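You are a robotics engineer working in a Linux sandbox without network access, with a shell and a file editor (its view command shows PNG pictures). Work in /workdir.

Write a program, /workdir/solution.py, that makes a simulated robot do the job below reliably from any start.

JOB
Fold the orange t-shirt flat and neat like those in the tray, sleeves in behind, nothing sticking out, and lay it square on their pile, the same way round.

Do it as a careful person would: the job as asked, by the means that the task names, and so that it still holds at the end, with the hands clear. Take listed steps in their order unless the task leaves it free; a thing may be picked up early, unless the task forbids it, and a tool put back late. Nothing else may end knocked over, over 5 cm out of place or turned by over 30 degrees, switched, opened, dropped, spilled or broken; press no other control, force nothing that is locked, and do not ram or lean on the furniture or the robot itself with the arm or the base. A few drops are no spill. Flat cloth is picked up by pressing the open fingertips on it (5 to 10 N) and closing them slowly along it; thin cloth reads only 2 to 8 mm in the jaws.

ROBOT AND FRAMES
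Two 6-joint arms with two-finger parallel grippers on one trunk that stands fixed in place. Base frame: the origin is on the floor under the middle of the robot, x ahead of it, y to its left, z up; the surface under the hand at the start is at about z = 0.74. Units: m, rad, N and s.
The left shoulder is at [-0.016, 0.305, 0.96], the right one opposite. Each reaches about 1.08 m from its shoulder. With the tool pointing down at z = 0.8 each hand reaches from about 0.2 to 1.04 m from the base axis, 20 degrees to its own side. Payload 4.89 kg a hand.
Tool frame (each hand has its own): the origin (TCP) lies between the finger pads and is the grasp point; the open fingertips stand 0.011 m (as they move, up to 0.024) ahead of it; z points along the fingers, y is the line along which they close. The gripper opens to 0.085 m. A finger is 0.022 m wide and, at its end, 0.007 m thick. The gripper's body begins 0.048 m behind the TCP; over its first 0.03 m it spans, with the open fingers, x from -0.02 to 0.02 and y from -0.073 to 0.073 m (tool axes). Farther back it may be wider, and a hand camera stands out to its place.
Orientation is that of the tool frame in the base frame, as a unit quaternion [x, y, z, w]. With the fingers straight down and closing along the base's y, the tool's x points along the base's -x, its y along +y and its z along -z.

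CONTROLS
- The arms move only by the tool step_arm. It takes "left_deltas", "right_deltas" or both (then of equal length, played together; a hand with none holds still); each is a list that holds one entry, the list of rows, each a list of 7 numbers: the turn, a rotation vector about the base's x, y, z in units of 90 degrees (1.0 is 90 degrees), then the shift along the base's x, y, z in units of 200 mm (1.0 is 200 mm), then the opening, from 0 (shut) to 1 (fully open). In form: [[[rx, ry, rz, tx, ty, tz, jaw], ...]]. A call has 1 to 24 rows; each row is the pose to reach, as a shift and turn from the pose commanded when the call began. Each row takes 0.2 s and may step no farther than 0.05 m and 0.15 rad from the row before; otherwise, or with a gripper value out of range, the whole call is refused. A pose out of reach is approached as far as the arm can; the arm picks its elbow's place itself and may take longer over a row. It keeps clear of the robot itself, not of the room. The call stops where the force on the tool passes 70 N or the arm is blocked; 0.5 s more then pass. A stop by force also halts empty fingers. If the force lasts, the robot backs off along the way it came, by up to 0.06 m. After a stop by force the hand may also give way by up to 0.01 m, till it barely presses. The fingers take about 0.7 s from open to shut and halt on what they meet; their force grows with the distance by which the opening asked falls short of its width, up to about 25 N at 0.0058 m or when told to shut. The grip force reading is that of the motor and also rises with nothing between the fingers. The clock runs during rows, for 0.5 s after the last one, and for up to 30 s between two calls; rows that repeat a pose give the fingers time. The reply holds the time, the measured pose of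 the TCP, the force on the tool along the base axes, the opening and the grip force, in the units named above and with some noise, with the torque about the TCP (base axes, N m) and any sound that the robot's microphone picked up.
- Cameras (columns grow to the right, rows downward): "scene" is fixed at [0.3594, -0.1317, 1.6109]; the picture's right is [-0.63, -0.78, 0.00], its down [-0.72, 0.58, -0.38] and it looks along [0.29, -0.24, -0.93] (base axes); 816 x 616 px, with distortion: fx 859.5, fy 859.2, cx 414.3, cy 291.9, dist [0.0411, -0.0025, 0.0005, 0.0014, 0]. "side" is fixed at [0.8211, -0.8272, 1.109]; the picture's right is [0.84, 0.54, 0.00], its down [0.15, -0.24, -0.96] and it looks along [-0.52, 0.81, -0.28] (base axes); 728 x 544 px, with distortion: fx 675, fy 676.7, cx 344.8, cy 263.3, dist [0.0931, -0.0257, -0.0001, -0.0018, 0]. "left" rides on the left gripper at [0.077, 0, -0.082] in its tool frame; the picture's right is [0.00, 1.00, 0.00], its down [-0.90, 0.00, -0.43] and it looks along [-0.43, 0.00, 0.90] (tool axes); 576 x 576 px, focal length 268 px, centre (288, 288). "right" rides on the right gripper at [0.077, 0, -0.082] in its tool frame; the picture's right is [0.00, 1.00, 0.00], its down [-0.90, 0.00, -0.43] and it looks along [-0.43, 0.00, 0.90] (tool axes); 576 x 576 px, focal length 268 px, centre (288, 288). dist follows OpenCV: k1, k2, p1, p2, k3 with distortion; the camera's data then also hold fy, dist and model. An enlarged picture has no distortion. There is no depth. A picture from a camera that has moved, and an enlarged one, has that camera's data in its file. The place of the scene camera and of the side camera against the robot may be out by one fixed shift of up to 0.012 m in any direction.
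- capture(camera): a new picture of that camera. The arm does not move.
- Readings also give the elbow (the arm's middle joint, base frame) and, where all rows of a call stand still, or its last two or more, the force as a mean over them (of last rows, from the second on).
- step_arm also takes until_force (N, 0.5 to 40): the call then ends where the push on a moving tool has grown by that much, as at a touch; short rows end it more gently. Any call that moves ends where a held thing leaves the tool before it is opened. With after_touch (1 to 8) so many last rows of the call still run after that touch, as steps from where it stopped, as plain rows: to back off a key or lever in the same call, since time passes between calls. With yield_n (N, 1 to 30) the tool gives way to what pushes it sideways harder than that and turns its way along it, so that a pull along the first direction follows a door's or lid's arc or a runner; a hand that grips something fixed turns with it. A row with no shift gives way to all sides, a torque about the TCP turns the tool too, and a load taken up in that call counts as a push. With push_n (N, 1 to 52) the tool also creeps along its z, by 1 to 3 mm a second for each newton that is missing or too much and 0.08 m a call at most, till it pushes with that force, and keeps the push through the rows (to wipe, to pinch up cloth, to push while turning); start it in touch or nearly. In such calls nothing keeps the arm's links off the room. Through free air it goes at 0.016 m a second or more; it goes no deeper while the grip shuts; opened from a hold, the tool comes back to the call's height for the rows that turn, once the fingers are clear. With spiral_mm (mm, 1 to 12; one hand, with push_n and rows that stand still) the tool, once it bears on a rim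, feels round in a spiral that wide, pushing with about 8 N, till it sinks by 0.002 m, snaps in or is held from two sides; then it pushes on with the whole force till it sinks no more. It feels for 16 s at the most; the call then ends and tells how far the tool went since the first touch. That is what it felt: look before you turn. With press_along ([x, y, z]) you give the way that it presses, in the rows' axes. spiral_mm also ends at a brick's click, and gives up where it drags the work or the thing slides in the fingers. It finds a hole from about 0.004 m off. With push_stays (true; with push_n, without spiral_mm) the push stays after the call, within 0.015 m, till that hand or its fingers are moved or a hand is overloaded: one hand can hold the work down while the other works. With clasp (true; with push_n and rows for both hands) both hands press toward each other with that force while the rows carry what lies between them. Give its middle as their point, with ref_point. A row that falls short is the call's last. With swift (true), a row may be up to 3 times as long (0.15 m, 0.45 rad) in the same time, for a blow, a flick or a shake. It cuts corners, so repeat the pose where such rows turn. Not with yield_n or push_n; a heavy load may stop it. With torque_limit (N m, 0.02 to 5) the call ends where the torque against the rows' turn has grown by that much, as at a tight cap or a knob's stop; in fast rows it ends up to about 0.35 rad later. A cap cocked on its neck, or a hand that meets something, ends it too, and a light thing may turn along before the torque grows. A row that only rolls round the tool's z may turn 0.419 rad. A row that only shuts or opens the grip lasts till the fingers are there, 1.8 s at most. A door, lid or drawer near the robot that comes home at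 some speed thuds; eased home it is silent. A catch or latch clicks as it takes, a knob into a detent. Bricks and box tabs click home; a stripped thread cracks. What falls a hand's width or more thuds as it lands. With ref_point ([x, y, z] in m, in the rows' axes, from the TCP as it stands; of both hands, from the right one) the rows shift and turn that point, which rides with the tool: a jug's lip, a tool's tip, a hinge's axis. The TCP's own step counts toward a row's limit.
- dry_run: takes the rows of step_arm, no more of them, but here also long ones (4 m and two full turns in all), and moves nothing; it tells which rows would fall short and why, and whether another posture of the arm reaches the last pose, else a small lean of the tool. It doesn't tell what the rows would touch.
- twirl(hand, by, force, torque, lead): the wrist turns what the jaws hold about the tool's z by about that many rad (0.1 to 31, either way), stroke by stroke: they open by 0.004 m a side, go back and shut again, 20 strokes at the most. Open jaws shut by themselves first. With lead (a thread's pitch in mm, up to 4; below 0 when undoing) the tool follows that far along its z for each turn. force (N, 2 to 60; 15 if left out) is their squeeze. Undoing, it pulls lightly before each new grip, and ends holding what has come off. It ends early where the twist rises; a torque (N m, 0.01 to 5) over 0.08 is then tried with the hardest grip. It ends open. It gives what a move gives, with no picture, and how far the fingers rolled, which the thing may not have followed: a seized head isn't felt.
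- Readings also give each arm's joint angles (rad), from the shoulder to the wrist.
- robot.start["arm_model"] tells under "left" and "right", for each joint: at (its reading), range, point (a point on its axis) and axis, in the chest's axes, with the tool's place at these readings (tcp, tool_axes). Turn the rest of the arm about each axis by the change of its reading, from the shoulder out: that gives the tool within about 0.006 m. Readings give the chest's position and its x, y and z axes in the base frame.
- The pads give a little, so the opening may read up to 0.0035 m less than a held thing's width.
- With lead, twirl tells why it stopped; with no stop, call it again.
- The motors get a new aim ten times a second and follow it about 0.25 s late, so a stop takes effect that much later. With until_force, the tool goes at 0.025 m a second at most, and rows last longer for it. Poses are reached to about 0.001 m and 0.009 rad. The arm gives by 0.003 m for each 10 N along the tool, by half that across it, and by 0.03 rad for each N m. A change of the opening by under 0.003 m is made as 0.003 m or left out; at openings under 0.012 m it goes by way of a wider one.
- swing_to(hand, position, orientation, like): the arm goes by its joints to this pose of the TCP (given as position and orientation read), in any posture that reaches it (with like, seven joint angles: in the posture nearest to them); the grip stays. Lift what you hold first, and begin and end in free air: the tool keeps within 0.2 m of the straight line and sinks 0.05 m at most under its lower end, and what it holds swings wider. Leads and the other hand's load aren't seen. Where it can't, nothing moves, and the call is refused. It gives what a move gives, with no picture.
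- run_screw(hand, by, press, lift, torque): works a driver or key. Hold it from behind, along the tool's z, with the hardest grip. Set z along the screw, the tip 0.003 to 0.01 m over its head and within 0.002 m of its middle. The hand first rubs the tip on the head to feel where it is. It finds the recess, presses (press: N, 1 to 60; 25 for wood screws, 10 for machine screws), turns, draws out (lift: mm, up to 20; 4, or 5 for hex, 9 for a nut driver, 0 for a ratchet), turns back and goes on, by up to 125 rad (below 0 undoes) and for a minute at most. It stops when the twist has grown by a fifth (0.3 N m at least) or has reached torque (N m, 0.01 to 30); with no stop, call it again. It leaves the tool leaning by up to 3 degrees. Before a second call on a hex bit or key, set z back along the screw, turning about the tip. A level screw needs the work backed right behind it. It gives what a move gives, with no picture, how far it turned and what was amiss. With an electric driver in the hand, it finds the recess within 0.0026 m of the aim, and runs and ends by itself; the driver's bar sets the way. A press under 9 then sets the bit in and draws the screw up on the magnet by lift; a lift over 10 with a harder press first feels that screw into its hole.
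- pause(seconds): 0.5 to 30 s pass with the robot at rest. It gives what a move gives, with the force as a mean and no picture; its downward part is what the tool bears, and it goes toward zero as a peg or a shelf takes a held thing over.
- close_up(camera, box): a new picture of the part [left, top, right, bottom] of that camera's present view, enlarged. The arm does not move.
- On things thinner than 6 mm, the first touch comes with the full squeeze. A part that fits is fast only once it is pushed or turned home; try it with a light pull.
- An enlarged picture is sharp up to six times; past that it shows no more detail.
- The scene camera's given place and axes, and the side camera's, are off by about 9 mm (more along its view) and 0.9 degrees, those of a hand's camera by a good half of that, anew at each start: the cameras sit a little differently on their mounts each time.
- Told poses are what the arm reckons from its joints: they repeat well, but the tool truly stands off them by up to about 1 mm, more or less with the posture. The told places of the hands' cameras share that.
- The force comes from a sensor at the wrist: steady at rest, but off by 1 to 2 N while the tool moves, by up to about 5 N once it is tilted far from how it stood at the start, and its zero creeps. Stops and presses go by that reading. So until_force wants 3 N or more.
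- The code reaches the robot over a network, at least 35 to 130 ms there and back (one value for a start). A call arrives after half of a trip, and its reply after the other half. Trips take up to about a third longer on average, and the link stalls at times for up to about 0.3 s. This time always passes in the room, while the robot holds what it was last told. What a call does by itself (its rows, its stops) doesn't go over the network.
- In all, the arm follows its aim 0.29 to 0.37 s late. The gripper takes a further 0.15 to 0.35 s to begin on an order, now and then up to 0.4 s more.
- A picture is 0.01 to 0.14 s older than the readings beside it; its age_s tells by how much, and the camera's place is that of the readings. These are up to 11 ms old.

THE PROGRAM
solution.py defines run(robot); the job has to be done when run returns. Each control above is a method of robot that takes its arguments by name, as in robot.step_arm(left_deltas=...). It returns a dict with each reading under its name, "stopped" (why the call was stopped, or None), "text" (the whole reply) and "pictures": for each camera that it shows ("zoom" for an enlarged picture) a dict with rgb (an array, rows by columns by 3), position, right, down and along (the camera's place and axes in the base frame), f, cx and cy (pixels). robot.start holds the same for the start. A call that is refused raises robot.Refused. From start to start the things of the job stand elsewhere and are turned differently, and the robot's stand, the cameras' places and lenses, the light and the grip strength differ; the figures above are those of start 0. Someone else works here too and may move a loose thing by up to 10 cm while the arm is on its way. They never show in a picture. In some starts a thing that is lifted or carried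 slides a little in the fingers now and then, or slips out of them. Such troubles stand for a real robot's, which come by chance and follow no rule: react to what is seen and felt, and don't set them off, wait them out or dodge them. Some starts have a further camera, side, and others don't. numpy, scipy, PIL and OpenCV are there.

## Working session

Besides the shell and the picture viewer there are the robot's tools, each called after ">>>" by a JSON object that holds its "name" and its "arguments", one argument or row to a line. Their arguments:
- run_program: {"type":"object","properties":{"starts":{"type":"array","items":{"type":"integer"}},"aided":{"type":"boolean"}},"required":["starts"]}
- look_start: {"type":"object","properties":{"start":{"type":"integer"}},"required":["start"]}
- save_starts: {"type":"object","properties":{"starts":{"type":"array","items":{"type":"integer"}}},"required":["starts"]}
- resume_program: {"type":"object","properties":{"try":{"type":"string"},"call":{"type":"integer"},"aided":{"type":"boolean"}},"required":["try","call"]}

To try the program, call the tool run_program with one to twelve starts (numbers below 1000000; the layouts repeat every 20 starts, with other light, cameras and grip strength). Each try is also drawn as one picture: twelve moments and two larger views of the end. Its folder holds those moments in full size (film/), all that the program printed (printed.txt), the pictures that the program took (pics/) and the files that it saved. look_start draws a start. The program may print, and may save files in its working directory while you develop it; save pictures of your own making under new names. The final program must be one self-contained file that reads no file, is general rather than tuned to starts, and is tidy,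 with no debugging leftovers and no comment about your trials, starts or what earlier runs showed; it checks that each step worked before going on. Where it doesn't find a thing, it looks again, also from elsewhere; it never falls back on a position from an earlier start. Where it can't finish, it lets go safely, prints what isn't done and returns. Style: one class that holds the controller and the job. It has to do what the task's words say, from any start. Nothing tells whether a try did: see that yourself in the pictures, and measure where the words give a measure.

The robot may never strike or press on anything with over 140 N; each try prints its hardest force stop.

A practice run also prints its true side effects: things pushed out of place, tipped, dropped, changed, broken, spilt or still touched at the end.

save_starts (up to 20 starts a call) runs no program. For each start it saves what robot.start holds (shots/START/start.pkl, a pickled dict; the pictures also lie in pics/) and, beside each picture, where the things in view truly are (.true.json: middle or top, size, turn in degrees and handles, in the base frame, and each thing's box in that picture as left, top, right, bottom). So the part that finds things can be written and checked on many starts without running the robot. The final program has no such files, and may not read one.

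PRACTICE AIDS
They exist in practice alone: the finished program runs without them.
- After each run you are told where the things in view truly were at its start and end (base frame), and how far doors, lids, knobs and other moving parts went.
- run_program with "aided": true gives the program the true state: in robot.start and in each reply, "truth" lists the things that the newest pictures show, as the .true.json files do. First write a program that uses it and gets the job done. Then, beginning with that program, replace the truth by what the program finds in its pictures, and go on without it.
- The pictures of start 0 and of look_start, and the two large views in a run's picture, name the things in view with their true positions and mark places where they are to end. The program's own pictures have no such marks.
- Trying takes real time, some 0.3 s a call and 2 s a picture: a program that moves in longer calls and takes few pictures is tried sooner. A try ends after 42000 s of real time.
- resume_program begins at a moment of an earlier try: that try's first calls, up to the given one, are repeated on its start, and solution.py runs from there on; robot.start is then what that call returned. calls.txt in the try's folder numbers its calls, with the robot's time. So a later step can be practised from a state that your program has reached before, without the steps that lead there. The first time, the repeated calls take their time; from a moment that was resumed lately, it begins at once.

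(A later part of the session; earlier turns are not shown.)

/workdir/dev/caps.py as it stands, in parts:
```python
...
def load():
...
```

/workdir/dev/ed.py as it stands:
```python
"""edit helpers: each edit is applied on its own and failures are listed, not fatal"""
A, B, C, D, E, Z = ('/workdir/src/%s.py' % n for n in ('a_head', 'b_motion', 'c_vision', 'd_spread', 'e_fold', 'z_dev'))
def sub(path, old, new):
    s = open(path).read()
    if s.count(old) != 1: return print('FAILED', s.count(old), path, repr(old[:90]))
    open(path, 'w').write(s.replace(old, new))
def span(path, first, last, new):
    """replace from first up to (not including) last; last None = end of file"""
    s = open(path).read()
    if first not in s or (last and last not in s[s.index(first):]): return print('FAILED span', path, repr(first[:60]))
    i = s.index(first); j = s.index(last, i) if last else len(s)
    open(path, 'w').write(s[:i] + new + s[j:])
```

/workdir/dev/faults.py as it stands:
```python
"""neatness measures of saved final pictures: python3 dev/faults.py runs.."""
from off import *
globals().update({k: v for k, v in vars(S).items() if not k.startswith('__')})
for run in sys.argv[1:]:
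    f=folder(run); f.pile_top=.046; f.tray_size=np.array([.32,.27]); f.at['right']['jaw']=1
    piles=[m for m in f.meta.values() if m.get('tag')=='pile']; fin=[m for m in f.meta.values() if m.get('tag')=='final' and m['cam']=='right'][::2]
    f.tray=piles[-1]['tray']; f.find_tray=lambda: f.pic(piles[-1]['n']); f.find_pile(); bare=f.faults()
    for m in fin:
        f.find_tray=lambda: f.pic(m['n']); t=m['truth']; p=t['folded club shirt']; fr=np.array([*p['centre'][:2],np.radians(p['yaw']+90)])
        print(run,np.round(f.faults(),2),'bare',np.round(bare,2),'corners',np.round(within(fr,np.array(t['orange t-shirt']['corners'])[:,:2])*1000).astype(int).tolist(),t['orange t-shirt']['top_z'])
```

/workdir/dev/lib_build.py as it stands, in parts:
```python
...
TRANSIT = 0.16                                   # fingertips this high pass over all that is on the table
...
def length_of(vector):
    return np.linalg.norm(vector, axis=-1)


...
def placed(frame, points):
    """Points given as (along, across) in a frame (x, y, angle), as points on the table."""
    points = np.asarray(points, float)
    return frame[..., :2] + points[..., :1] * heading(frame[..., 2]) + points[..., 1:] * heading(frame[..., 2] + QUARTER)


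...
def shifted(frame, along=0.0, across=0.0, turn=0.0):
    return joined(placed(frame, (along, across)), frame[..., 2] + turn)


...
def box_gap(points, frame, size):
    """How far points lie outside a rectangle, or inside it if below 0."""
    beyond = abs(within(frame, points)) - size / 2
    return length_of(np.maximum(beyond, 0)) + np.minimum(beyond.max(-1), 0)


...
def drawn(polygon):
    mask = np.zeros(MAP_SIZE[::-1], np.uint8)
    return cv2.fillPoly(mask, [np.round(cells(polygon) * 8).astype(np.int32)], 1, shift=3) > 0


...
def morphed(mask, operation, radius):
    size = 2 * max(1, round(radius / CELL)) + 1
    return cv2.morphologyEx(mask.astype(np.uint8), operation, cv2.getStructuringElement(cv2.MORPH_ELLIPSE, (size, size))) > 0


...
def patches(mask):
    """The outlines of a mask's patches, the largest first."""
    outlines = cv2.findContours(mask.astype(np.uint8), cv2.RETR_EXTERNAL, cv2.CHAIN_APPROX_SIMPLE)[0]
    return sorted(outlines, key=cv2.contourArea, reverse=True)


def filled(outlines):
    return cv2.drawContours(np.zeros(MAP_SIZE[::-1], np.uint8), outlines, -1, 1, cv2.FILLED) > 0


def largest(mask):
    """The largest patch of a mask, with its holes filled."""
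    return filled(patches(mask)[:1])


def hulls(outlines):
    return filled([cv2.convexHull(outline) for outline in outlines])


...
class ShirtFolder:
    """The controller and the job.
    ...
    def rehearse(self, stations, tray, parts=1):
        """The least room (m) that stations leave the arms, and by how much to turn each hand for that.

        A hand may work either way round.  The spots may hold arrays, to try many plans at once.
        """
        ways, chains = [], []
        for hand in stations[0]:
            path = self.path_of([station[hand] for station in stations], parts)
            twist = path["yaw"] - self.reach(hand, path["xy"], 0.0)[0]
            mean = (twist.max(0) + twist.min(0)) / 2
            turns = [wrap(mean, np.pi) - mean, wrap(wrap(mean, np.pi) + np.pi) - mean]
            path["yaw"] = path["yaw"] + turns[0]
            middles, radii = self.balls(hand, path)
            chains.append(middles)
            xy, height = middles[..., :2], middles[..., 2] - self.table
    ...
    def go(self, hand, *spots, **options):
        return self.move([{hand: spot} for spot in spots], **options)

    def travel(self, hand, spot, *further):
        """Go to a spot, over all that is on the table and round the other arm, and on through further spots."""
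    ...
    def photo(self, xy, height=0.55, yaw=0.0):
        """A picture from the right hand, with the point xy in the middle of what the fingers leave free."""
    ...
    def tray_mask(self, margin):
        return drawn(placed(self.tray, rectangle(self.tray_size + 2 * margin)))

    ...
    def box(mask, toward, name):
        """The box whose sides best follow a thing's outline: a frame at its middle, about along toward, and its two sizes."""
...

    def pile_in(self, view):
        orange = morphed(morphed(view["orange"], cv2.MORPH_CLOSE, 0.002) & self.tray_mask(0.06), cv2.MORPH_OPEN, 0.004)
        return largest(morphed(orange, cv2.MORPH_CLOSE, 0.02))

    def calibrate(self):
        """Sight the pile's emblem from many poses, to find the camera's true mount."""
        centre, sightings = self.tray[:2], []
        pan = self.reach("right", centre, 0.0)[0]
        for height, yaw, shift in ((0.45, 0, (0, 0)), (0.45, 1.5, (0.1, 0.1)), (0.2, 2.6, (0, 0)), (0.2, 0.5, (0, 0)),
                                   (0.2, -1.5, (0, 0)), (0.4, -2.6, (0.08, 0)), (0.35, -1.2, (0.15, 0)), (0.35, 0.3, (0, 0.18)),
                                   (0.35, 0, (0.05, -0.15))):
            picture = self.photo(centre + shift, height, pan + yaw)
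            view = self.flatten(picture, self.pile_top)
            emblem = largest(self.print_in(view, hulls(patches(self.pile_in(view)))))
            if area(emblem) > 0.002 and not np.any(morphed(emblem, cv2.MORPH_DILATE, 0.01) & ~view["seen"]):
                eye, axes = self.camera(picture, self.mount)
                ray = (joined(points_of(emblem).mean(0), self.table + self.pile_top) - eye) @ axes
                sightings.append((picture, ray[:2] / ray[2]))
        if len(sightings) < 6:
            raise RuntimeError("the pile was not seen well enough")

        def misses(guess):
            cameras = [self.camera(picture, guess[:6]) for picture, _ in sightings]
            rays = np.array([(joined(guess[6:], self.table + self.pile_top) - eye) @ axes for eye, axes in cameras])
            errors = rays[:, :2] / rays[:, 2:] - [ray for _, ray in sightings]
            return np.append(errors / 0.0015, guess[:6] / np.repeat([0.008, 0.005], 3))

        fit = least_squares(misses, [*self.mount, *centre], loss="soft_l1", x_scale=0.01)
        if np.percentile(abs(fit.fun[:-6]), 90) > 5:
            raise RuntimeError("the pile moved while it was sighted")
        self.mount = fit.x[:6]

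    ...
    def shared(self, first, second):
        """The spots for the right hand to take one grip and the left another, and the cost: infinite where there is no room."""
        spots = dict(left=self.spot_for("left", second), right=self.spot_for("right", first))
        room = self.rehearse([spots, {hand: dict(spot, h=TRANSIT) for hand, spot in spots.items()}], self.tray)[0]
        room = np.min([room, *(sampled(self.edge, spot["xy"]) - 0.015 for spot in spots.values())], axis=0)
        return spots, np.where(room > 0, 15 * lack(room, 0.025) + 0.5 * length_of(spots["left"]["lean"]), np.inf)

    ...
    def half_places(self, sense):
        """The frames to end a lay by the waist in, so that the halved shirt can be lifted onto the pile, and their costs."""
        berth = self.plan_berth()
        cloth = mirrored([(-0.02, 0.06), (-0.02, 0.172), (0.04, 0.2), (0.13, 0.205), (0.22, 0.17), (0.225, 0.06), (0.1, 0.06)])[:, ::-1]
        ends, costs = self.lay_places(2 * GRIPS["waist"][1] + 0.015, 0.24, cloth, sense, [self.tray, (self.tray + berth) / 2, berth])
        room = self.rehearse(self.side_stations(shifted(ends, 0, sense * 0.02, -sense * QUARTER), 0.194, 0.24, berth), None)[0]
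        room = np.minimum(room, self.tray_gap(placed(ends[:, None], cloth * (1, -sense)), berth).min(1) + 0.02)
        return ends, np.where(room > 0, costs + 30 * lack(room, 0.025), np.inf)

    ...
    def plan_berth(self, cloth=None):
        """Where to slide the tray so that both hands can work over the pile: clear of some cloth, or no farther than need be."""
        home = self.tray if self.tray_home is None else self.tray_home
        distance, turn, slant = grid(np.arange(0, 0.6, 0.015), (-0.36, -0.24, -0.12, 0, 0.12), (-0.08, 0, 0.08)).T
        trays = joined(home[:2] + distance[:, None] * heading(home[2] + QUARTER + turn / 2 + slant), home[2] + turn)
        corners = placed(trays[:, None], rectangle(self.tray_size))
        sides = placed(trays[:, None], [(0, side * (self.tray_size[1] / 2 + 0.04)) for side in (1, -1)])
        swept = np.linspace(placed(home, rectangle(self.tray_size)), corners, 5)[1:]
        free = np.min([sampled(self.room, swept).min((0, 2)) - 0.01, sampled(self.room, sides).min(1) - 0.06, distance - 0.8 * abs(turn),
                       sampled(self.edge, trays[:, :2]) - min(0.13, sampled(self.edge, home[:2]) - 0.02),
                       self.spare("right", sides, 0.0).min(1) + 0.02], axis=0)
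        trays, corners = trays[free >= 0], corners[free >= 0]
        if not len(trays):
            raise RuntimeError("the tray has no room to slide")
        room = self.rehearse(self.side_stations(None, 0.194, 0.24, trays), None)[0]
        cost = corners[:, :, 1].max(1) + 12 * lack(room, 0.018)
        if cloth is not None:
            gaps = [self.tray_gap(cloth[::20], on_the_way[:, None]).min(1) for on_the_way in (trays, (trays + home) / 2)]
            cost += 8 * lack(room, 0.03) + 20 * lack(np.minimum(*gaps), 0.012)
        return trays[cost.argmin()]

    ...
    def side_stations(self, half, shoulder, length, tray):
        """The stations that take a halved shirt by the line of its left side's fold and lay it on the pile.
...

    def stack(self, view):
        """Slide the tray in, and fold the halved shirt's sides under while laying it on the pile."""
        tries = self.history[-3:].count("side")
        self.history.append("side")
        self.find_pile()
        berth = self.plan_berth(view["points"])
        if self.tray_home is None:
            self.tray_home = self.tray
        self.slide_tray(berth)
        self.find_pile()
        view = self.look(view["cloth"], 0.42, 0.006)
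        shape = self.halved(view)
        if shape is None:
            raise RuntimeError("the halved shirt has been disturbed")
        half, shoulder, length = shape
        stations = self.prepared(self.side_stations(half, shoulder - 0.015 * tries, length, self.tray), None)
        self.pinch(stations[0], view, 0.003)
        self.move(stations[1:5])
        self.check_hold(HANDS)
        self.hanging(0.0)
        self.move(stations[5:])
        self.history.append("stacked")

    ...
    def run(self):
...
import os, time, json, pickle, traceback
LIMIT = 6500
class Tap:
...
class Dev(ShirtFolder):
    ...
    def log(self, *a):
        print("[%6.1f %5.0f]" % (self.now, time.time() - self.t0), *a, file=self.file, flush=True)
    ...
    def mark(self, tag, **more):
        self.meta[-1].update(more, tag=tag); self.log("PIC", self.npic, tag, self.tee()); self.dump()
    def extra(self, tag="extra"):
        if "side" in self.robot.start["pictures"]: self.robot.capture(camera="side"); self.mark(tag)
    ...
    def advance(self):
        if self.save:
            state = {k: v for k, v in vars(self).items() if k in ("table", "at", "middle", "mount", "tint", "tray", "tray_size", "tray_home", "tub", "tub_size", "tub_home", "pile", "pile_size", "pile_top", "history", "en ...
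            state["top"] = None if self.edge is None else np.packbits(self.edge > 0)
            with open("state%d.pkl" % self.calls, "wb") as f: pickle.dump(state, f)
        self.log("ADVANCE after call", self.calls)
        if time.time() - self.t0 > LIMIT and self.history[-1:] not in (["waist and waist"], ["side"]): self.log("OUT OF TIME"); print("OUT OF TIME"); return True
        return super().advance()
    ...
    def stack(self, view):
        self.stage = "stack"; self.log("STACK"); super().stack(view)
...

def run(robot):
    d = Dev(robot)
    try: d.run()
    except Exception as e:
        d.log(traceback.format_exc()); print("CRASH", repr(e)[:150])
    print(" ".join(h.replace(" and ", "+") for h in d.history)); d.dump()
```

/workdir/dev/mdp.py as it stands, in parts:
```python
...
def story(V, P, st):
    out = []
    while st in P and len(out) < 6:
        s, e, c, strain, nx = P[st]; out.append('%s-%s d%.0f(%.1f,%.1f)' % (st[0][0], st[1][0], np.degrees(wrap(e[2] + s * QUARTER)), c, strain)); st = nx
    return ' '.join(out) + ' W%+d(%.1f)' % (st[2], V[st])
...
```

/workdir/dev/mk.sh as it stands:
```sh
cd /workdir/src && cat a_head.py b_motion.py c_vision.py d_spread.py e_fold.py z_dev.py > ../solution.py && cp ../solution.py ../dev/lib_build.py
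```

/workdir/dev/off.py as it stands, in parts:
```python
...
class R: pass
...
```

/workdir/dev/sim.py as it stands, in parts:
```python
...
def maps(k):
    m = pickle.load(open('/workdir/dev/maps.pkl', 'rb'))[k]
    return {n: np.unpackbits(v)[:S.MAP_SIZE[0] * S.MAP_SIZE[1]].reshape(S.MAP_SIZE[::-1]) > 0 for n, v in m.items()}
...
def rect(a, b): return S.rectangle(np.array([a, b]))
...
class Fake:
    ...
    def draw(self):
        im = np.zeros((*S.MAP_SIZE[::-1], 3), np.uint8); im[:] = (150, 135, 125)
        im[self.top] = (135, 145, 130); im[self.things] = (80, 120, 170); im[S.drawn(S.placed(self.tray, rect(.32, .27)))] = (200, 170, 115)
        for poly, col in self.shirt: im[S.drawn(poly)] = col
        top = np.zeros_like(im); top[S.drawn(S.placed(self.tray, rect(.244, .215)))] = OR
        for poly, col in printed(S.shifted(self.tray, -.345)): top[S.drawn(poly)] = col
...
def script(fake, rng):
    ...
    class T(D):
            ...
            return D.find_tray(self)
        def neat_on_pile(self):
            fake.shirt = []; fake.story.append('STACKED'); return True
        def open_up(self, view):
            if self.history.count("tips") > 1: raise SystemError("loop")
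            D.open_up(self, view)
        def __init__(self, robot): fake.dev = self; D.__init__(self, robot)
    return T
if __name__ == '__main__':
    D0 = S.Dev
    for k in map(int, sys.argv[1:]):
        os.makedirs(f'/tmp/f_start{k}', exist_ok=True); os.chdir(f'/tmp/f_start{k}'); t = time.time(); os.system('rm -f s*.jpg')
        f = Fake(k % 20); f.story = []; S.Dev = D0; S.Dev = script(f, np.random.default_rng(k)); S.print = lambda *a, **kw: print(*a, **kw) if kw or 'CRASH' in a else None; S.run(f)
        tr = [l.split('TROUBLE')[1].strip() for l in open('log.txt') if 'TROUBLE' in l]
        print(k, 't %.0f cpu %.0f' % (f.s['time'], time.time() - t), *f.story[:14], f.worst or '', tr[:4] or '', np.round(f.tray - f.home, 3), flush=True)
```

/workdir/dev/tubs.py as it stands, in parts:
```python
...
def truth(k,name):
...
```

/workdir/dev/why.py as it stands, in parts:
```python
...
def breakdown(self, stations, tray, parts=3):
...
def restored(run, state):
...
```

```bash
cd /workdir; PYTHONPATH=dev:$PYTHONPATH python3 - <<'E'
from ed import *
span(Z,'    def neat_on_pile(self):','def run(robot):','''    def neat_on_pile(self):
        pile = shifted(self.tray, *self.pile)
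        for height, yaw in ((0.32, 0.0), (0.16, -1.57)):
            self.photo(pile[:2], height, yaw); self.mark("final", frame=pile, box=(-0.2, 0.2, -0.2, 0.2), level=self.pile_top + 0.015)
        self.extra("final")
        out = super().faults(); self.log("NEAT", np.round(out, 2), self.truth.get("orange t-shirt")); return out
    def faults(self):
        out = self.neat_on_pile()
        if out.max() < 2 and PAT:
            pile = shifted(self.tray, *self.pile)
            self.travel("right", dict(xy=placed(pile, (-0.097, -0.078)), h=TRANSIT, yaw=pile[2], jaw=0, lean=(0, 0)), dict(h=self.pile_top + 0.07, speed=0.24))
            self.go("right", dict(h=self.pile_top + 0.015, speed=0.08), dict(h=TRANSIT, speed=0.15), dict(jaw=1.0))
            out = self.neat_on_pile()
        return out
    def take_off(self):
        self.stage = "off"; self.log("TAKEOFF"); super().take_off()

''')
sub(Z,'LIMIT = 6500','LIMIT = 6500; PAT = True')
sub(Z,'self.history[-1:] not in (["waist and waist"], ["side"])','self.history[-1:] not in (["waist and waist"], ["side"], ["stacked"])')
E
sh dev/mk.sh; cat dev/sim.py | head -120; cat dev/simall.sh
```

```text
"""Kinematic stand-in with a drawn table and a scripted shirt; exercises code paths, planners and row limits."""
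import pickle, json, glob, numpy as np, sys, importlib.util, os, cv2, time
from scipy.spatial.transform import Rotation as Rot
spec = importlib.util.spec_from_file_location('s', '/workdir/solution.py'); S = importlib.util.module_from_spec(spec); spec.loader.exec_module(S)
sys.path.insert(0, '/workdir/dev')
def maps(k):
    m = pickle.load(open('/workdir/dev/maps.pkl', 'rb'))[k]
    return {n: np.unpackbits(v)[:S.MAP_SIZE[0] * S.MAP_SIZE[1]].reshape(S.MAP_SIZE[::-1]) > 0 for n, v in m.items()}
def heap(k):
    for f in glob.glob(f'/workdir/shots/{k}/pics/*.true.json'):
        for t in json.load(open(f))['things']:
            if t['name'] == 'orange t-shirt': return np.array(t['centre'][:2])
def rect(a, b): return S.rectangle(np.array([a, b]))
def disc(c, r): return np.array(c) + r * S.heading(np.arange(0, 6.28, 0.3))
OR, WH = (215, 110, 50), (240, 235, 230)
def printed(frame): return [(S.placed(frame, disc((.34, 0), .04)), WH), (S.placed(frame, rect(.012, .125) + (.282, 0)), WH)]
def tee(frame, up):
    return [(S.placed(frame, S.mirrored(S.HEM_AND_SIDE + S.SLEEVE[1:] + S.YOKE[1:])), OR)] + (printed(frame) if up else [])
class Fake:
    class Refused(Exception): pass
    def __init__(self, k):
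        self.start = pickle.load(open(f'/workdir/shots/{k}/start.pkl', 'rb')); self.s = dict(self.start); m = maps(k)
        self.top, self.things = m['top'], S.hulls([p for p in S.patches(m['things']) if cv2.contourArea(p) * S.CELL ** 2 > 0.01])
        self.tray = S.ShirtFolder.box(m['tray'], 0.0, 'tray')[0]; self.home = self.tray.copy(); self.shirt = [(disc(heap(k), 0.1), OR)]; self.worst = {}; self.packet = []
    def draw(self):
        im = np.zeros((*S.MAP_SIZE[::-1], 3), np.uint8); im[:] = (150, 135, 125)
        im[self.top] = (135, 145, 130); im[self.things] = (80, 120, 170); im[S.drawn(S.placed(self.tray, rect(.32, .27)))] = (200, 170, 115)
        for poly, col in self.shirt: im[S.drawn(poly)] = col
        top = np.zeros_like(im); top[S.drawn(S.placed(self.tray, rect(.244, .215)))] = OR
        for poly, col in printed(S.shifted(self.tray, -.345)): top[S.drawn(poly)] = col
        return im, top
    def step_arm(self, left_deltas=None, right_deltas=None, swift=False, **kw):
        k = 3 if swift else 1; self.s['stopped'] = None
        assert not (swift and 'push_n' in kw)
        for h, d in (('left', left_deltas), ('right', right_deltas)):
            if d is None: continue
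            json.dumps(d); rows = np.array(d[0]); assert 1 <= len(rows) <= 24 and 0 <= rows[:, 6].min() and rows[:, 6].max() <= 1
            p = np.vstack([[0, 0, 0], rows[:, 3:6] * 0.2]); R = Rot.from_rotvec(np.vstack([[0, 0, 0], rows[:, :3] * np.pi / 2]))
            assert np.linalg.norm(np.diff(p, axis=0), axis=1).max() <= 0.05 * k, ('step', h, np.linalg.norm(np.diff(p, axis=0), axis=1))
            assert (R[1:] * R[:-1].inv()).magnitude().max() <= 0.15 * k, ('turn', h, (R[1:] * R[:-1].inv()).magnitude())
            pos = np.array(self.s[h + '_position']) + p[-1]
            if 'until_force' in kw and pos[2] < 0.745: pos[2] = 0.764; self.s['stopped'] = 'touch'
            elif kw.get('until_force') == 3: pos = pos - 0.6 * p[-1]; self.s['stopped'] = 'touch'
            for q, r in zip(np.array(self.s[h + '_position']) + p[1:], R[1:] * Rot.from_quat(self.s[h + '_orientation'])):
                b = np.array([0.06, 0.42 if h == 'left' else -0.42, 0.96]); w = q - 0.242 * r.apply([0, 0, 1]); D = np.linalg.norm((w - b)[:2])
                pan = np.arctan2(*(w - b)[1::-1]) - S.INWARD[h] * np.arcsin(min(1, .134 / D)); et = np.array([-np.sin(pan), np.cos(pan), 0])
                l = np.cross(et, r.apply([0, 0, 1])); l /= np.linalg.norm(l); span = np.linalg.norm(w + .1 * l - S.INWARD[h] * .134 * et - b)
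                q6 = abs(np.arctan2(np.cross(l, r.apply([1, 0, 0])) @ r.apply([0, 0, 1]), l @ r.apply([1, 0, 0])))
                for key, v in (('far', span - .815), ('near', .13 - span), ('inner', .15 - D), ('q6', q6 - 3.0)):
                    if v > 0 and v > self.worst.get((key, h[0], self.dev.stage), 0): self.worst[key, h[0], self.dev.stage] = round(float(v), 3)
            self.s[h + '_position'] = list(pos); self.s[h + '_orientation'] = list((R[-1] * Rot.from_quat(self.s[h + '_orientation'])).as_quat())
            self.s[h + '_width'] = max(rows[-1, 6] * 0.085, 0.006); n = len(rows)
        (a, ra), (b, rb) = (self.dev.balls(h, self.dev.at[h]) for h in S.HANDS)
        gap = (S.length_of(a[:, None] - b) - ra[:, None] - rb)[:-1, :-1].min()
        if gap < 0.0: self.worst['gap', self.dev.calls + 1] = round(float(gap), 3)
        self.s['time'] += 0.2 * n + 0.8
        return dict(self.s)
    def capture(self, camera):
        if camera not in S.HANDS: return dict(pictures={camera: self.start['pictures'][camera]})
        R = Rot.from_quat(self.s[camera + '_orientation']); e = np.array(self.s[camera + '_position']) + R.apply([0.077, 0, -0.082])
        p = dict(position=e, right=R.apply([0, 1, 0]), down=R.apply([-.903, 0, -.4295]), along=R.apply([-.4295, 0, .903]), f=267.6, cx=288., cy=288.)
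        out = None
        for im, z in zip(self.draw(), (0.743, 0.786)):
            H = np.array([[p['f'], 0, 287.5], [0, p['f'], 287.5], [0, 0, 1]]) @ np.array([p['right'], p['down'], p['along']]) @ [[0, -S.CELL, S.FAR - e[0]], [-S.CELL, 0, S.LEFT - e[1]], [0, 0, z - e[2]]]
            w = cv2.warpPerspective(im, H, (576, 576)); out = w if out is None else np.where(w[..., :1] > 100, w, out)
        return dict(pictures={camera: dict(p, rgb=np.clip(out + np.random.normal(0, 1.5, out.shape), 0, 255).astype(np.uint8))})
    def pause(self, seconds): return dict(self.s)
def script(fake, rng):
    D = S.Dev; D.save = False
    class T(D):
        def draw_out(self, hand, start, end, low):
            D.draw_out(self, hand, start, end, low)
            fake.shirt = [(S.placed(S.joined(end, S.bearing(start - end)), [(0, 0), (.3, .07), (.43, 0), (.25, -.07)]), OR)]
        def chose(self, cost, *rest):
            if len(self.history) > 8: raise SystemError('long')
            D.chose(self, cost, *rest); self.cost = cost
        def lay(self, name, hold, end, sense, *rest):
            last = self.history[-1]; D.lay(self, name, hold, end, sense, *rest); name = 'apex' if last == 'ends' else name.replace('waist and ', ''); f = S.shifted(end, 0, 0, sense * S.QUARTER); note = ''
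            if name == 'ends': fake.shirt = [(S.placed(f, [(0, .25), (0, -.25), (-.08, -.2), (-.27, 0), (-.1, .2)]), OR)]
            elif name == 'apex':
                kind, fake.up = rng.choice(['hem', 'hem', 'side', 'edis']), rng.random() < .5
                fake.frame = {'hem': S.shifted(f, .02, 0, np.pi), 'side': S.shifted(f, -.16, .2, -np.pi / 2), 'edis': S.shifted(f, -.16, -.2, np.pi / 2)}[kind]
                fake.shirt = tee(fake.frame, fake.up); note = kind
            else:
                line = S.between(*(S.within(fake.frame, hold['spots'][h]['xy']) for h in ('right', 'left')))
                reaches = S.within(line, S.mirrored(S.BODY))[:, 1]; bulk = np.sign(reaches[abs(reaches).argmax()])
                if name == 'waist': bulk = np.sign(S.within(line, (.4, 0))[1])
                flip = sense == bulk; fake.up = fake.up != flip
                pts = S.placed(end, S.within(line, [(0, 0), (1, 0)]) * (1, -1 if flip else 1))
                fake.frame = S.joined(pts[0], S.bearing(pts[1] - pts[0])); fake.shirt = tee(fake.frame, fake.up)
                if name == 'waist':
                    fake.shirt[0] = (S.placed(fake.frame, S.mirrored([(.228, 0), (.228, .175), (.27, .18), (.3, .21), (.38, .2)] + S.YOKE)), OR)
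            fake.story.append('%s%s%s%.0f(%.1f)' % (name.replace(' and ', '+'), note, '' if name == 'ends' else '^' if fake.up else '_', np.degrees(S.wrap(f[2])), self.cost))
        def fit_shirt(self, view):
            D.fit_shirt(self, view); im, top = fake.draw(); im = np.where(top[..., :1] > 0, top, im)[..., ::-1].copy()
            for h, col in (('left', (0, 0, 255)), ('right', (0, 160, 0))):
                for r in (.31, .926, 1.05): cv2.circle(im, tuple(S.cells(self.shoulder[h][:2]).astype(int).tolist()), int(r / S.CELL), col, 1)
            cv2.putText(im, '%s %s' % (self.number, fake.story[-1].replace('shoulder', 'sh') if fake.story else ''), (10, 130), 0, 1.3, (0, 0, 0), 3)
            cv2.imwrite('s%02d.jpg' % len(glob.glob('s*.jpg')), im[90:580, 50:780])
            if self.history[-1:] == ['ends']: fake.frame, fake.up = view['frame'], rng.random() < .5
        def move(self, stations, **options):
            out = D.move(self, stations, **options)
            if len(stations) == 7 and stations[0].get('right', {}).get('h') == -0.008: self.pushed = True
            return out
        def find_tray(self):
            if getattr(self, 'pushed', False): fake.tray = self.tray.copy(); self.pushed = False; fake.story.append('push')
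            return D.find_tray(self)
        def neat_on_pile(self):
            fake.shirt = []; fake.story.append('STACKED'); return True
        def open_up(self, view):
            if self.history.count("tips") > 1: raise SystemError("loop")
            D.open_up(self, view)
        def __init__(self, robot): fake.dev = self; D.__init__(self, robot)
    return T
if __name__ == '__main__':
    D0 = S.Dev
    for k in map(int, sys.argv[1:]):
        os.makedirs(f'/tmp/f_start{k}', exist_ok=True); os.chdir(f'/tmp/f_start{k}'); t = time.time(); os.system('rm -f s*.jpg')
        f = Fake(k % 20); f.story = []; S.Dev = D0; S.Dev = script(f, np.random.default_rng(k)); S.print = lambda *a, **kw: print(*a, **kw) if kw or 'CRASH' in a else None; S.run(f)
        tr = [l.split('TROUBLE')[1].strip() for l in open('log.txt') if 'TROUBLE' in l]
cd /workdir; o=${1:-0}
(timeout 560 python3 dev/sim.py $(seq $o 2 $((o+19))) > /tmp/a.txt 2>&1 &  timeout 560 python3 dev/sim.py $(seq $((o+1)) 2 $((o+19))) > /tmp/b.txt 2>&1; wait); cat /tmp/a.txt /tmp/b.txt | sort -n | sed 's/shoulder/sh/g' | cut -c1-330
```

```bash
cd /workdir; PYTHONPATH=dev:$PYTHONPATH python3 - <<'E'
from ed import *
F='/workdir/dev/sim.py'
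sub(F,"self.worst = {}; self.packet = []","self.worst = {}; self.packet = []\n        self.tub = next(np.array([*t['centre'][:2], np.radians(t['yaw'] + 90)]) for f in glob.glob(f'/workdir/shots/{k}/pics/*.true.json') for t in json.load(open(f))['things'] if t['name'] == 'wash tub') if k not in TUBS else TUBS[k]; self.tub0 = self.tub.copy()")
sub(F,"class Fake:","TUBS = {}\nfor k in range(20):\n    t = S.ShirtFolder.box(S.hulls(S.patches(maps(k)['things'])[:1]), 0.0, 'tub')[0]\n    if not any(x['name'] == 'wash tub' for f in glob.glob(f'/workdir/shots/{k}/pics/*.true.json') for x in json.load(open(f))['things']): TUBS[k] = t\nclass Fake:")
sub(F,"im[self.things] = (80, 120, 170);","rim = np.zeros_like(im); tub = S.drawn(S.placed(self.tub, rect(.3, .23))); im[tub] = rim[tub] = (101, 140, 200);")
sub(F,"        return im, top\n","        return im, top, rim\n")
sub(F,"zip(self.draw(), (0.743, 0.786))","zip(self.draw(), (0.743, 0.786, 0.825))")
sub(F,"im, top = fake.draw();","im, top, _ = fake.draw();")
sub(F,"            if 'until_force' in kw and pos[2] < 0.745: pos[2] = 0.764; self.s['stopped'] = 'touch'\n            elif kw.get('until_force') == 3:",
"            ground = 0.81 if S.box_gap(pos[:2], self.tray, np.array([.22, .2])) < 0 else 0.764\n            if 'until_force' in kw and pos[2] < ground - 0.01: pos[2] = ground; self.s['stopped'] = 'touch'\n            elif kw.get('until_force') == 3:")
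span(F,"        def neat_on_pile(self):","        def open_up","""        def stack(self, view):
            D.stack(self, view); fake.shirt = []; fake.story.append('STACKED')
        def faults(self):
            out = D.faults(self); return out + (REDO and self.history.count('stacked') < 2)
        def release(self, hands):
            D.release(self, hands)
            if self.tub is not None and S.length_of(self.tub[:2] - fake.tub[:2]) > 0.02: fake.tub = self.tub.copy(); fake.story.append('tub')
""")
sub(F,"def script(fake, rng):","REDO = int(os.environ.get('REDO', 0))\ndef script(fake, rng):")
sub(F,"if len(self.history) > 8: raise","if len(self.history) > 8 + 12 * REDO: raise")
sub(F,'self.history.count("tips") > 1:','self.history.count("tips") > 1 + REDO:')
E
tail -3 dev/sim.py; time python3 dev/sim.py 3; REDO=1 python3 dev/sim.py 8
```

```text
        f = Fake(k % 20); f.story = []; S.Dev = D0; S.Dev = script(f, np.random.default_rng(k)); S.print = lambda *a, **kw: print(*a, **kw) if kw or 'CRASH' in a else None; S.run(f)
        tr = [l.split('TROUBLE')[1].strip() for l in open('log.txt') if 'TROUBLE' in l]
        print(k, 't %.0f cpu %.0f' % (f.s['time'], time.time() - t), *f.story[:14], f.worst or '', tr[:4] or '', np.round(f.tray - f.home, 3), flush=True)
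CRASH SystemError('long')
3 t 393 cpu 48 tub ends0(3.2) apexhem_-170(3.9) shoulder+shoulder^-170(3.3) waist^70(1.8) push STACKED push   [-0.    -0.     0.004]
CRASH SystemError('long')
8 t 829 cpu 107 tub ends-180(1.5) apexhem^-50(2.4) waist^50(0.3) push STACKED push ends-180(1.6) apexedis_160(3.1) hem+hem^-160(1.9) waist^170(0.3) push STACKED push   [-0.003  0.    -0.001]
real	0m48.848s
user	0m49.164s
sys	0m0.783s
```

```bash
cd /workdir; grep -v "#" /tmp/f_start3/log.txt | tail -32 | cut -c1-160 | grep -v File | head -24
```

```text
         ~~~~~^^
    if not (ready and self.persist(self.advance, 36)):
                      ~~~~~~~~~~~~^^^^^^^^^^^^^^^^^^
    if step():
       ~~~~^^
    return super().advance()
           ~~~~~~~~~~~~~~~^^
    self.spread(view)
    ~~~~~~~~~~~^^^^^^
    self.open_up(view)
    ~~~~~~~~~~~~^^^^^^
    D.open_up(self, view)
    ~~~~~~~~~^^^^^^^^^^^^
    self.stage = "tips"; self.log("OPEN"); super().open_up(view)
                                           ~~~~~~~~~~~~~~~^^^^^^
    lay = self.best_lay(options)
    self.chose(least, best)
    ~~~~~~~~~~^^^^^^^^^^^^^
    if len(self.history) > 8 + 12 * REDO: raise SystemError('long')
                                          ^^^^^^^^^^^^^^^^^^^^^^^^^
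SystemError: long
```

```bash
cd /workdir; grep -E "^\[" /tmp/f_start3/log.txt | grep -v "#" | cut -c1-160 | grep -A14 STACK; grep -E "^\[" /tmp/f_start3/log.txt | grep -E "CAL|TUB"
```

```text
[ 246.6    37] STACK
[ 249.0    37] PIC 64 pile None
[ 249.0    37] PILE [ 0.519 -0.936] 1.5 [0.246 0.218] None tray [ 0.519 -0.936  0.019] [0.316 0.268] None
[ 249.0    37] SLIDE [ 0.519 -0.936  0.019] to [ 0.565 -0.368 -0.341]
[ 265.8    38] SLID [ 0.564 -0.368 -0.342]
[ 267.0    38] PIC 67 pile None
[ 267.0    38] PILE [ 0.58  -0.328] -20.0 [0.246 0.302] None tray [ 0.564 -0.368 -0.342] [0.315 0.267] None
[ 270.6    38] PIC 69 hover None
[ 283.2    38] span 0.000
[ 283.2    38] PIC 70 hang None
[ 293.4    38] ADVANCE after call 210
[ 301.4    39] SLIDE [ 0.565 -0.368 -0.342] to [ 0.519 -0.936  0.019]
[ 318.6    39] SLID [ 0.518 -0.936  0.022]
[ 319.8    39] PIC 78 final None
[ 321.6    39] PIC 79 final None
[  44.4     1] CAL [-0. -0. -0.] [ 0. -0.  0.] table 0.7400 top 0.0460
[  55.6     2] TUB [ 0.824 -0.146] 2.9 [0.304 0.233] None
[  55.6     2] TUBGOAL [ 0.924 -0.926  0.   ]
[  56.8     2] TUB [ 0.824 -0.147] 3.0 [0.304 0.233] None
[  73.6     3] TUB [ 0.925 -0.927] 0.0 [0.304 0.232] None
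```

```bash
cd /workdir; PYTHONPATH=dev:$PYTHONPATH python3 - <<'E'
from ed import *
span(C,'    def pile_in(self, view):','    def calibrate','''    def pile_in(self, view):
        """The outline of the pile, without any cloth that lies beside the tray."""
        orange = morphed(morphed(view["orange"], cv2.MORPH_CLOSE, 0.002) & self.tray_mask(0.06), cv2.MORPH_OPEN, 0.004)
        middle = self.tray_mask(-0.04)
        return largest(morphed(filled([patch for patch in patches(orange) if np.any(filled([patch]) & middle)]), cv2.MORPH_CLOSE, 0.02))

''')
E
sh dev/mk.sh; sh dev/simall.sh
```

```text
0 t 328 cpu 38 tub ends-180(1.7) apexside^-180(3.0) waist^-180(0.6) push STACKED push tub   [-0.001 -0.     0.   ]
1 t 327 cpu 38 tub ends-180(1.6) apexedis^170(2.3) waist^-180(0.4) push STACKED push tub   [-0.001 -0.     0.001]
2 t 364 cpu 46 tub ends-180(1.7) apexhem_-180(2.5) sh+sh^90(2.0) waist^-170(0.4) push STACKED push tub   [-0.001  0.     0.002]
3 t 363 cpu 47 tub ends0(3.2) apexhem_-170(3.9) sh+sh^-170(3.3) waist^70(1.8) push STACKED push tub   [-0.    -0.     0.004]
4 t 355 cpu 44 tub ends-180(1.6) apexedis_170(2.4) hem+hem^-70(1.8) waist^160(0.3) push STACKED push tub {('q6', 'r', 'hem+hem'): 0.021}  [-0.001  0.     0.002]
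5 t 361 cpu 46 tub ends0(1.5) apexhem_-30(2.4) hem+hem^170(2.6) waist^90(0.5) push STACKED push tub   [-0.001 -0.     0.006]
6 t 329 cpu 35 tub ends-180(2.0) apexside^-170(4.1) waist^-160(0.7) push STACKED push tub {('gap', 178): -0.02, ('gap', 179): -0.013}  [-0.001 -0.     0.   ]
7 t 355 cpu 44 tub ends0(1.5) apexside_-180(2.2) hem+hem^10(1.9) waist^70(0.2) push STACKED push tub   [-0.    -0.    -0.003]
8 t 327 cpu 37 tub ends-180(1.5) apexhem^-50(2.6) waist^50(0.3) push STACKED push tub   [-0.001  0.    -0.001]
9 t 362 cpu 45 tub ends-180(1.6) apexedis_-50(2.5) hem+hem^40(1.9) waist^90(0.4) push STACKED push tub {('gap', 170): -0.01}  [-0.001 -0.     0.002]
10 t 355 cpu 46 tub ends-40(3.3) apexhem_-180(4.1) sh+sh^-180(3.6) waist^80(2.0) push STACKED push tub   [-0.001  0.     0.002]
11 t 359 cpu 45 tub ends-180(1.6) apexedis_-50(2.3) hem+hem^40(1.9) waist^40(0.3) push STACKED push tub   [-0.001 -0.     0.002]
12 t 328 cpu 36 tub ends-180(1.4) apexedis^160(2.8) waist^50(0.1) push STACKED push tub   [-0.001  0.    -0.002]
13 t 360 cpu 46 tub ends-180(1.6) apexedis_-180(3.6) hem+hem^-50(1.9) waist^70(0.3) push STACKED push tub   [-0.001 -0.    -0.003]
14 t 354 cpu 46 tub ends-180(1.6) apexside_170(2.5) hem+sh^170(1.9) waist^-180(0.3) push STACKED push tub   [-0.001 -0.     0.002]
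15 t 328 cpu 36 tub ends-180(1.5) apexside^-180(3.6) waist^70(0.4) push STACKED push tub   [-0.001  0.    -0.001]
16 t 325 cpu 36 tub ends-180(1.8) apexedis^-180(2.8) waist^90(0.6) push STACKED push tub   [-0.001 -0.     0.001]
17 t 357 cpu 44 tub ends-180(1.6) apexhem_-180(2.4) sh+sh^-180(1.8) waist^70(0.3) push STACKED push tub   [-0.001 -0.     0.005]
18 t 323 cpu 36 tub ends-180(1.6) apexhem^-180(3.3) waist^90(0.3) push STACKED push tub   [-0.001 -0.001 -0.001]
19 t 342 cpu 37 tub ends-180(1.7) apexhem^-170(2.6) waist^100(0.4) push STACKED push tub  ['the arms have no room for the next move'] [-0.001 -0.    -0.001]
```

```bash
cd /workdir; grep -B4 -A3 "#178 " /tmp/f_start6/log.txt | cut -c1-170; echo; grep -B3 -A1 "#170 " /tmp/f_start9/log.txt | cut -c1-170; echo; grep -E "^\[" /tmp/f_start19/log.txt | grep -v "#\|PIC" | grep -A9 -m1 STACK | cut -c1-150; for k in 3 10 6; do grep -E "TUBGOAL|SLIDE|CHOSE" /tmp/f_start$k/log.txt | cut -c15-120; done
```

```text
[ 233.6    32] PILE [ 0.455 -0.346] -8.3 [0.246 0.217] None tray [ 0.455 -0.346 -0.149] [0.316 0.268] None
[ 235.2    32]   #174 right_d,swift rows 4 dt 1.6  | r [0.76, -0.23, 1.184] w0.0850 F[0.0, 0.0, 0.0]
[ 236.6    32]   #176 right_d,swift rows 3 dt 1.4  | r [0.806, -0.1, 0.926] w0.0425 F[0.0, 0.0, 0.0]
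[ 236.6    32] PIC 61 hover None
[ 239.4    32]   #178 left_de,swift rows 10 dt 2.8  | l [0.624, -0.166, 0.925] w0.0425 F[0.0, 0.0, 0.0]
[ 240.6    32]   #179 left_de,right_d rows 2 dt 1.2  | l [0.624, -0.166, 0.875] w0.0425 F[0.0, 0.0, 0.0] | r [0.807, -0.1, 0.876] w0.0425 F[0.0, 0.0, 0.0]
[ 242.6    32]   #180 left_de,right_d,until_f rows 6 dt 2.0  | l [0.624, -0.166, 0.773] w0.0425 F[0.0, 0.0, 0.0] | r [0.807, -0.1, 0.772] w0.0425 F[0.0, 0.0, 0.0]
[ 245.6    32]   #181 left_de,right_d,push_n,press_a rows 11 dt 3.0  | l [0.624, -0.166, 0.773] w0.0060 F[0.0, 0.0, 0.0] | r [0.807, -0.1, 0.772] w0.0060 F[0.0, 0.0, 0.0]

[ 225.2    40]   #167 left_de,right_d,until_f rows 6 dt 2.0  | l [0.634, -0.087, 0.767] w0.0382 F[0.0, 0.0, 0.0] | r [0.828, -0.316, 0.767] w0.0382 F[0.0, 0.0, 0.0]
[ 228.2    40]   #168 left_de,right_d,push_n,press_a rows 11 dt 3.0  | l [0.634, -0.087, 0.767] w0.0060 F[0.0, 0.0, 0.0] | r [0.828, -0.316, 0.767] w0.0060 F[0.0, 0.0, 0.
[ 231.0    40]   #169 left_de,right_d,swift rows 10 dt 2.8  | l [0.39, -0.202, 1.041] w0.0060 F[0.0, 0.0, 0.0] | r [0.69, -0.202, 1.041] w0.0060 F[0.0, 0.0, 0.0]
[ 232.4    40]   #170 left_de,right_d,until_f rows 3 dt 1.4 touch | l [0.374, -0.202, 1.041] w0.0060 F[0.0, 0.0, 0.0] | r [0.706, -0.202, 1.041] w0.0060 F[0.0, 0.0, 0.0]
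[ 232.4    40] span 0.325

[ 214.4    32] STACK
[ 216.8    32] PILE [ 0.573 -0.872] -6.4 [0.246 0.217] None tray [ 0.572 -0.872 -0.104] [0.316 0.268] None
[ 216.8    32] SLIDE [ 0.572 -0.872 -0.104] to [ 0.657 -0.461 -0.464]
[ 231.8    32] SLID [ 0.656 -0.461 -0.464]
[ 233.0    32] PILE [ 0.657 -0.461] -26.6 [0.246 0.217] None tray [ 0.656 -0.461 -0.465] [0.316 0.268] None
[ 234.8    32] TROUBLE the arms have no room for the next move
[ 234.8    32] ADVANCE after call 175
[ 243.8    34] JUDGE [0.543 0.232 4.869] score 52 {'shoulder+1': 0.15, 'shoulder-1': 0.09, 'cuff-1': 0.42} print True waist False halved (array([ 0.57
[ 243.8    34] STACK
[ 245.6    34] PILE [ 0.657 -0.461] -26.6 [0.246 0.217] None tray [ 0.656 -0.461 -0.465] [0.316 0.267] None
 TUBGOAL [ 0.924 -0.926  0.   ]
 CHOSE nothing
 CHOSE ends cost 3.18 from 170 end [ 0.76 -0.32] line 90 drag 0
 CHOSE cuff and hem cost 3.94 from 45 end [ 0.4  -0.24] line 100 drag 190
 CHOSE shoulder and shoulder cost 3.33 from 100 end [ 0.46 -0.3 ] line 100 drag 190
 CHOSE waist and waist cost 1.77 from 99 end [ 0.74 -0.02] line 160 drag 70
 SLIDE [ 0.519 -0.936  0.019] to [ 0.565 -0.368 -0.341]
 SLIDE [ 0.565 -0.368 -0.342] to [ 0.519 -0.936  0.019]
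 TUBGOAL [ 0.824 -0.146  0.051]
 TUBGOAL [ 1.061 -0.676  0.   ]
 CHOSE nothing
 CHOSE ends cost 3.28 from 90 end [ 0.76 -0.2 ] line 50 drag -40
 CHOSE cuff and hem cost 4.09 from 184 end [ 0.46 -0.2 ] line 90 drag 180
 CHOSE shoulder and shoulder cost 3.63 from 90 end [ 0.54 -0.16] line 90 drag 180
 CHOSE waist and waist cost 2.01 from 91 end [0.72 0.06] line 170 drag 80
 SLIDE [ 0.655 -0.803  0.074] to [ 0.667 -0.338 -0.286]
 SLIDE [ 0.667 -0.338 -0.288] to [ 0.655 -0.803  0.074]
 TUBGOAL [ 0.941 -0.076 -0.073]
 TUBGOAL [ 0.866 -0.997  0.   ]
 CHOSE nothing
 CHOSE ends cost 1.97 from 90 end [ 0.54 -0.32] line 90 drag 180
 CHOSE cuff and hem cost 4.06 from 135 end [ 0.4  -0.24] line 100 drag 190
 CHOSE waist and waist cost 0.72 from 190 end [ 0.66 -0.26] line 110 drag 200
 SLIDE [ 0.432 -0.841  0.213] to [ 0.456 -0.347 -0.147]
 SLIDE [ 0.457 -0.347 -0.145] to [ 0.432 -0.841  0.213]
 TUBGOAL [ 0.766 -0.067 -0.017]
```

```bash
cd /workdir; PYTHONPATH=dev:$PYTHONPATH python3 - <<'E'
from ed import *
sub(B,'''        A hand may work either way round.  The spots may hold arrays, to try many plans at once.
        """
        ways, chains = [], []
''','''        The hands come to them from above, and may work either way round.  The spots may hold arrays, to try many plans at once.
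        """
        if stations[0][min(stations[0])]["h"] < TRANSIT:
            stations = [{hand: dict(spot, h=TRANSIT) for hand, spot in stations[0].items()}] + stations
        ways, chains = [], []
''')
sub(D,'room = self.rehearse([spots, {hand: dict(spot, h=TRANSIT) for hand, spot in spots.items()}], self.tray)[0]','room = self.rehearse([spots], self.tray)[0]')
E
sh dev/mk.sh; grep JUDGE /tmp/f_start19/log.txt | tail -1 | sed 's/.*halved//'; cd dev; python3 -c "
from why import *
f=restored('022_start208',134); f.pile_top=.046; f.pile=np.zeros(3); tray=np.array([0.656,-0.461,-0.465])
import re
l=[x for x in open('/tmp/f_start19/log.txt') if 'JUDGE' in x][-1]; half,sh,le=eval(l.split('halved')[1].replace('array','np.array'))
r=R(); r.start=pickle.load(open('/workdir/shots/19/start.pkl','rb')); f.shoulder=ShirtFolder(r).shoulder
print(breakdown(f,f.side_stations(half,sh,le,tray),None)); print(breakdown(f,f.side_stations(None,sh,le,tray),None))
"
```

```text
 (array([ 0.57823001,  0.01081052, -1.39290895]), np.float64(0.19902864284186195), np.float64(0.24875951457094114))
room -0.014 lspare@7.0 0.016 ltilt@0.0 0.020 arms@6.7 -0.010 L17-R6
room -0.012 lspare@3.0 0.016 ltwist@10.0 0.015 arms@2.7 -0.010 L17-R6
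```

```bash
cd /workdir; PYTHONPATH=dev:$PYTHONPATH python3 - <<'E'
from ed import *
sub(E,'room = self.rehearse(self.side_stations(None, 0.194, 0.24, trays), None)[0]','room = self.rehearse(self.side_stations(None, 0.192, 0.245, trays), None, 3)[0]')
sub(E,'0.194, 0.24, berth), None)[0]','0.192, 0.245, berth), None)[0]')
E
sh dev/mk.sh; sh dev/simall.sh 20 | cut -c1-220; for k in $(seq 20 39); do grep -m1 SLIDE /tmp/f_start$k/log.txt | cut -c21-120; done
```

```text
20 t 362 cpu 44 tub ends-180(2.7) apexhem^-180(3.5) sh+sh^-80(3.0) waist^80(1.4) push STACKED push tub {('gap', 170): -0.004}  [-0.001 -0.     0.001]
21 t 361 cpu 43 tub ends-180(1.6) apexhem_170(2.3) sh+sh^110(1.9) waist^-180(0.3) push STACKED push tub   [-0.001 -0.     0.001]
22 t 325 cpu 34 tub ends-180(1.7) apexside^-50(2.6) waist^90(0.5) push STACKED push tub {('gap', 146): -0.01}  [-0.001  0.     0.003]
23 t 330 cpu 36 tub ends0(2.8) apexhem^-180(3.6) waist^-170(1.4) push STACKED push tub   [-0.    -0.     0.004]
24 t 357 cpu 45 tub ends-180(1.4) apexedis_170(2.2) hem+hem^-30(1.7) waist^60(0.2) push STACKED push tub   [-0.001  0.     0.001]
25 t 331 cpu 36 tub ends0(2.1) apexedis^-30(3.0) waist^90(1.2) push STACKED push tub   [-0.001 -0.     0.006]
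26 t 330 cpu 35 tub ends-180(2.0) apexside^-170(4.0) waist^-170(0.7) push STACKED push tub   [-0.001 -0.    -0.   ]
27 t 321 cpu 36 tub ends-180(1.6) apexhem^-180(2.3) waist^120(0.3) push STACKED push tub   [-0.    -0.    -0.003]
28 t 356 cpu 44 tub ends-180(1.6) apexhem_-50(2.3) cuff+cuff^-50(1.8) waist^120(0.3) push STACKED push tub   [-0.001  0.    -0.001]
29 t 364 cpu 43 tub ends-180(1.6) apexside_-180(2.4) hem+sh^-180(1.9) waist^70(0.4) push STACKED push tub   [-0.001 -0.     0.002]
30 t 323 cpu 35 tub ends-40(4.3) apexedis^-180(5.0) waist^80(3.0) push STACKED push tub   [-0.001  0.     0.002]
31 t 360 cpu 44 tub ends-180(1.5) apexhem_170(2.9) cuff+cuff^170(1.8) waist^70(0.3) push STACKED push tub   [-0.001 -0.     0.002]
32 t 328 cpu 35 tub ends-180(1.6) apexedis^170(2.5) waist^90(0.3) push STACKED push tub   [-0.001  0.    -0.002]
33 t 360 cpu 43 tub ends-180(1.6) apexhem_-180(2.6) sh+sh^-180(1.8) waist^60(0.3) push STACKED push tub   [-0.001 -0.    -0.003]
34 t 322 cpu 33 tub ends-180(1.5) apexhem^170(2.4) waist^110(0.3) push STACKED push tub   [-0.001 -0.     0.002]
35 t 361 cpu 42 tub ends-180(1.4) apexedis_-180(2.3) hem+hem^-60(1.7) waist^70(0.2) push STACKED push tub   [-0.001  0.    -0.001]
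36 t 359 cpu 41 tub ends0(2.1) apexhem_-180(2.8) sh+sh^-180(2.3) waist^80(0.8) push STACKED push tub {('gap', 170): -0.01}  [-0.001 -0.     0.001]
37 t 327 cpu 32 tub ends-180(1.4) apexside^-180(2.5) waist^70(0.3) push STACKED push tub   [-0.001 -0.     0.005]
38 t 354 cpu 41 tub ends-180(1.6) apexhem_-170(3.8) sh+sh^-170(2.2) waist^80(0.7) push STACKED push tub {('gap', 170): -0.005}  [-0.001 -0.001 -0.001]
39 t 327 cpu 33 tub ends-180(1.6) apexhem^-170(2.5) waist^100(0.3) push STACKED push tub   [-0.001 -0.    -0.001]
 [ 0.524 -0.862  0.194] to [ 0.517 -0.307 -0.166]
 [ 0.455 -0.684  0.236] to [ 0.466 -0.204 -0.124]
 [ 0.483 -0.775  0.241] to [ 0.492 -0.34  -0.119]
 [ 0.519 -0.936  0.019] to [ 0.497 -0.366 -0.101]
 [ 0.563 -0.703  0.079] to [ 0.571 -0.298 -0.281]
 [ 0.484 -0.865  0.039] to [ 0.519 -0.296 -0.321]
 [ 0.432 -0.841  0.212] to [ 0.46  -0.257 -0.148]
 [ 0.654 -0.757 -0.221] to [ 0.777 -0.387 -0.581]
 [ 0.501 -0.747 -0.093] to [ 0.641 -0.367 -0.453]
 [ 0.522 -0.797  0.093] to [ 0.525 -0.317 -0.267]
 [ 0.655 -0.803  0.074] to [ 0.667 -0.323 -0.286]
 [ 0.561 -0.786  0.147] to [ 0.538 -0.292 -0.213]
 [ 0.535 -0.776 -0.247] to [ 0.709 -0.394 -0.607]
 [ 0.562 -0.841 -0.31 ] to [ 0.736 -0.443 -0.67 ]
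 [ 0.523 -0.671  0.118] to [ 0.517 -0.296 -0.242]
 [ 0.532 -0.819 -0.067] to [ 0.65  -0.354 -0.427]
 [ 0.571 -0.853  0.048] to [ 0.599 -0.329 -0.312]
 [ 0.576 -0.781  0.026] to [ 0.609 -0.332 -0.334]
 [ 0.542 -0.792 -0.127] to [ 0.63  -0.412 -0.487]
 [ 0.572 -0.872 -0.104] to [ 0.663 -0.432 -0.464]
```

```bash
cd /workdir
sh dev/mk.sh; cp -r src src_036
```

```text
(no output)
```

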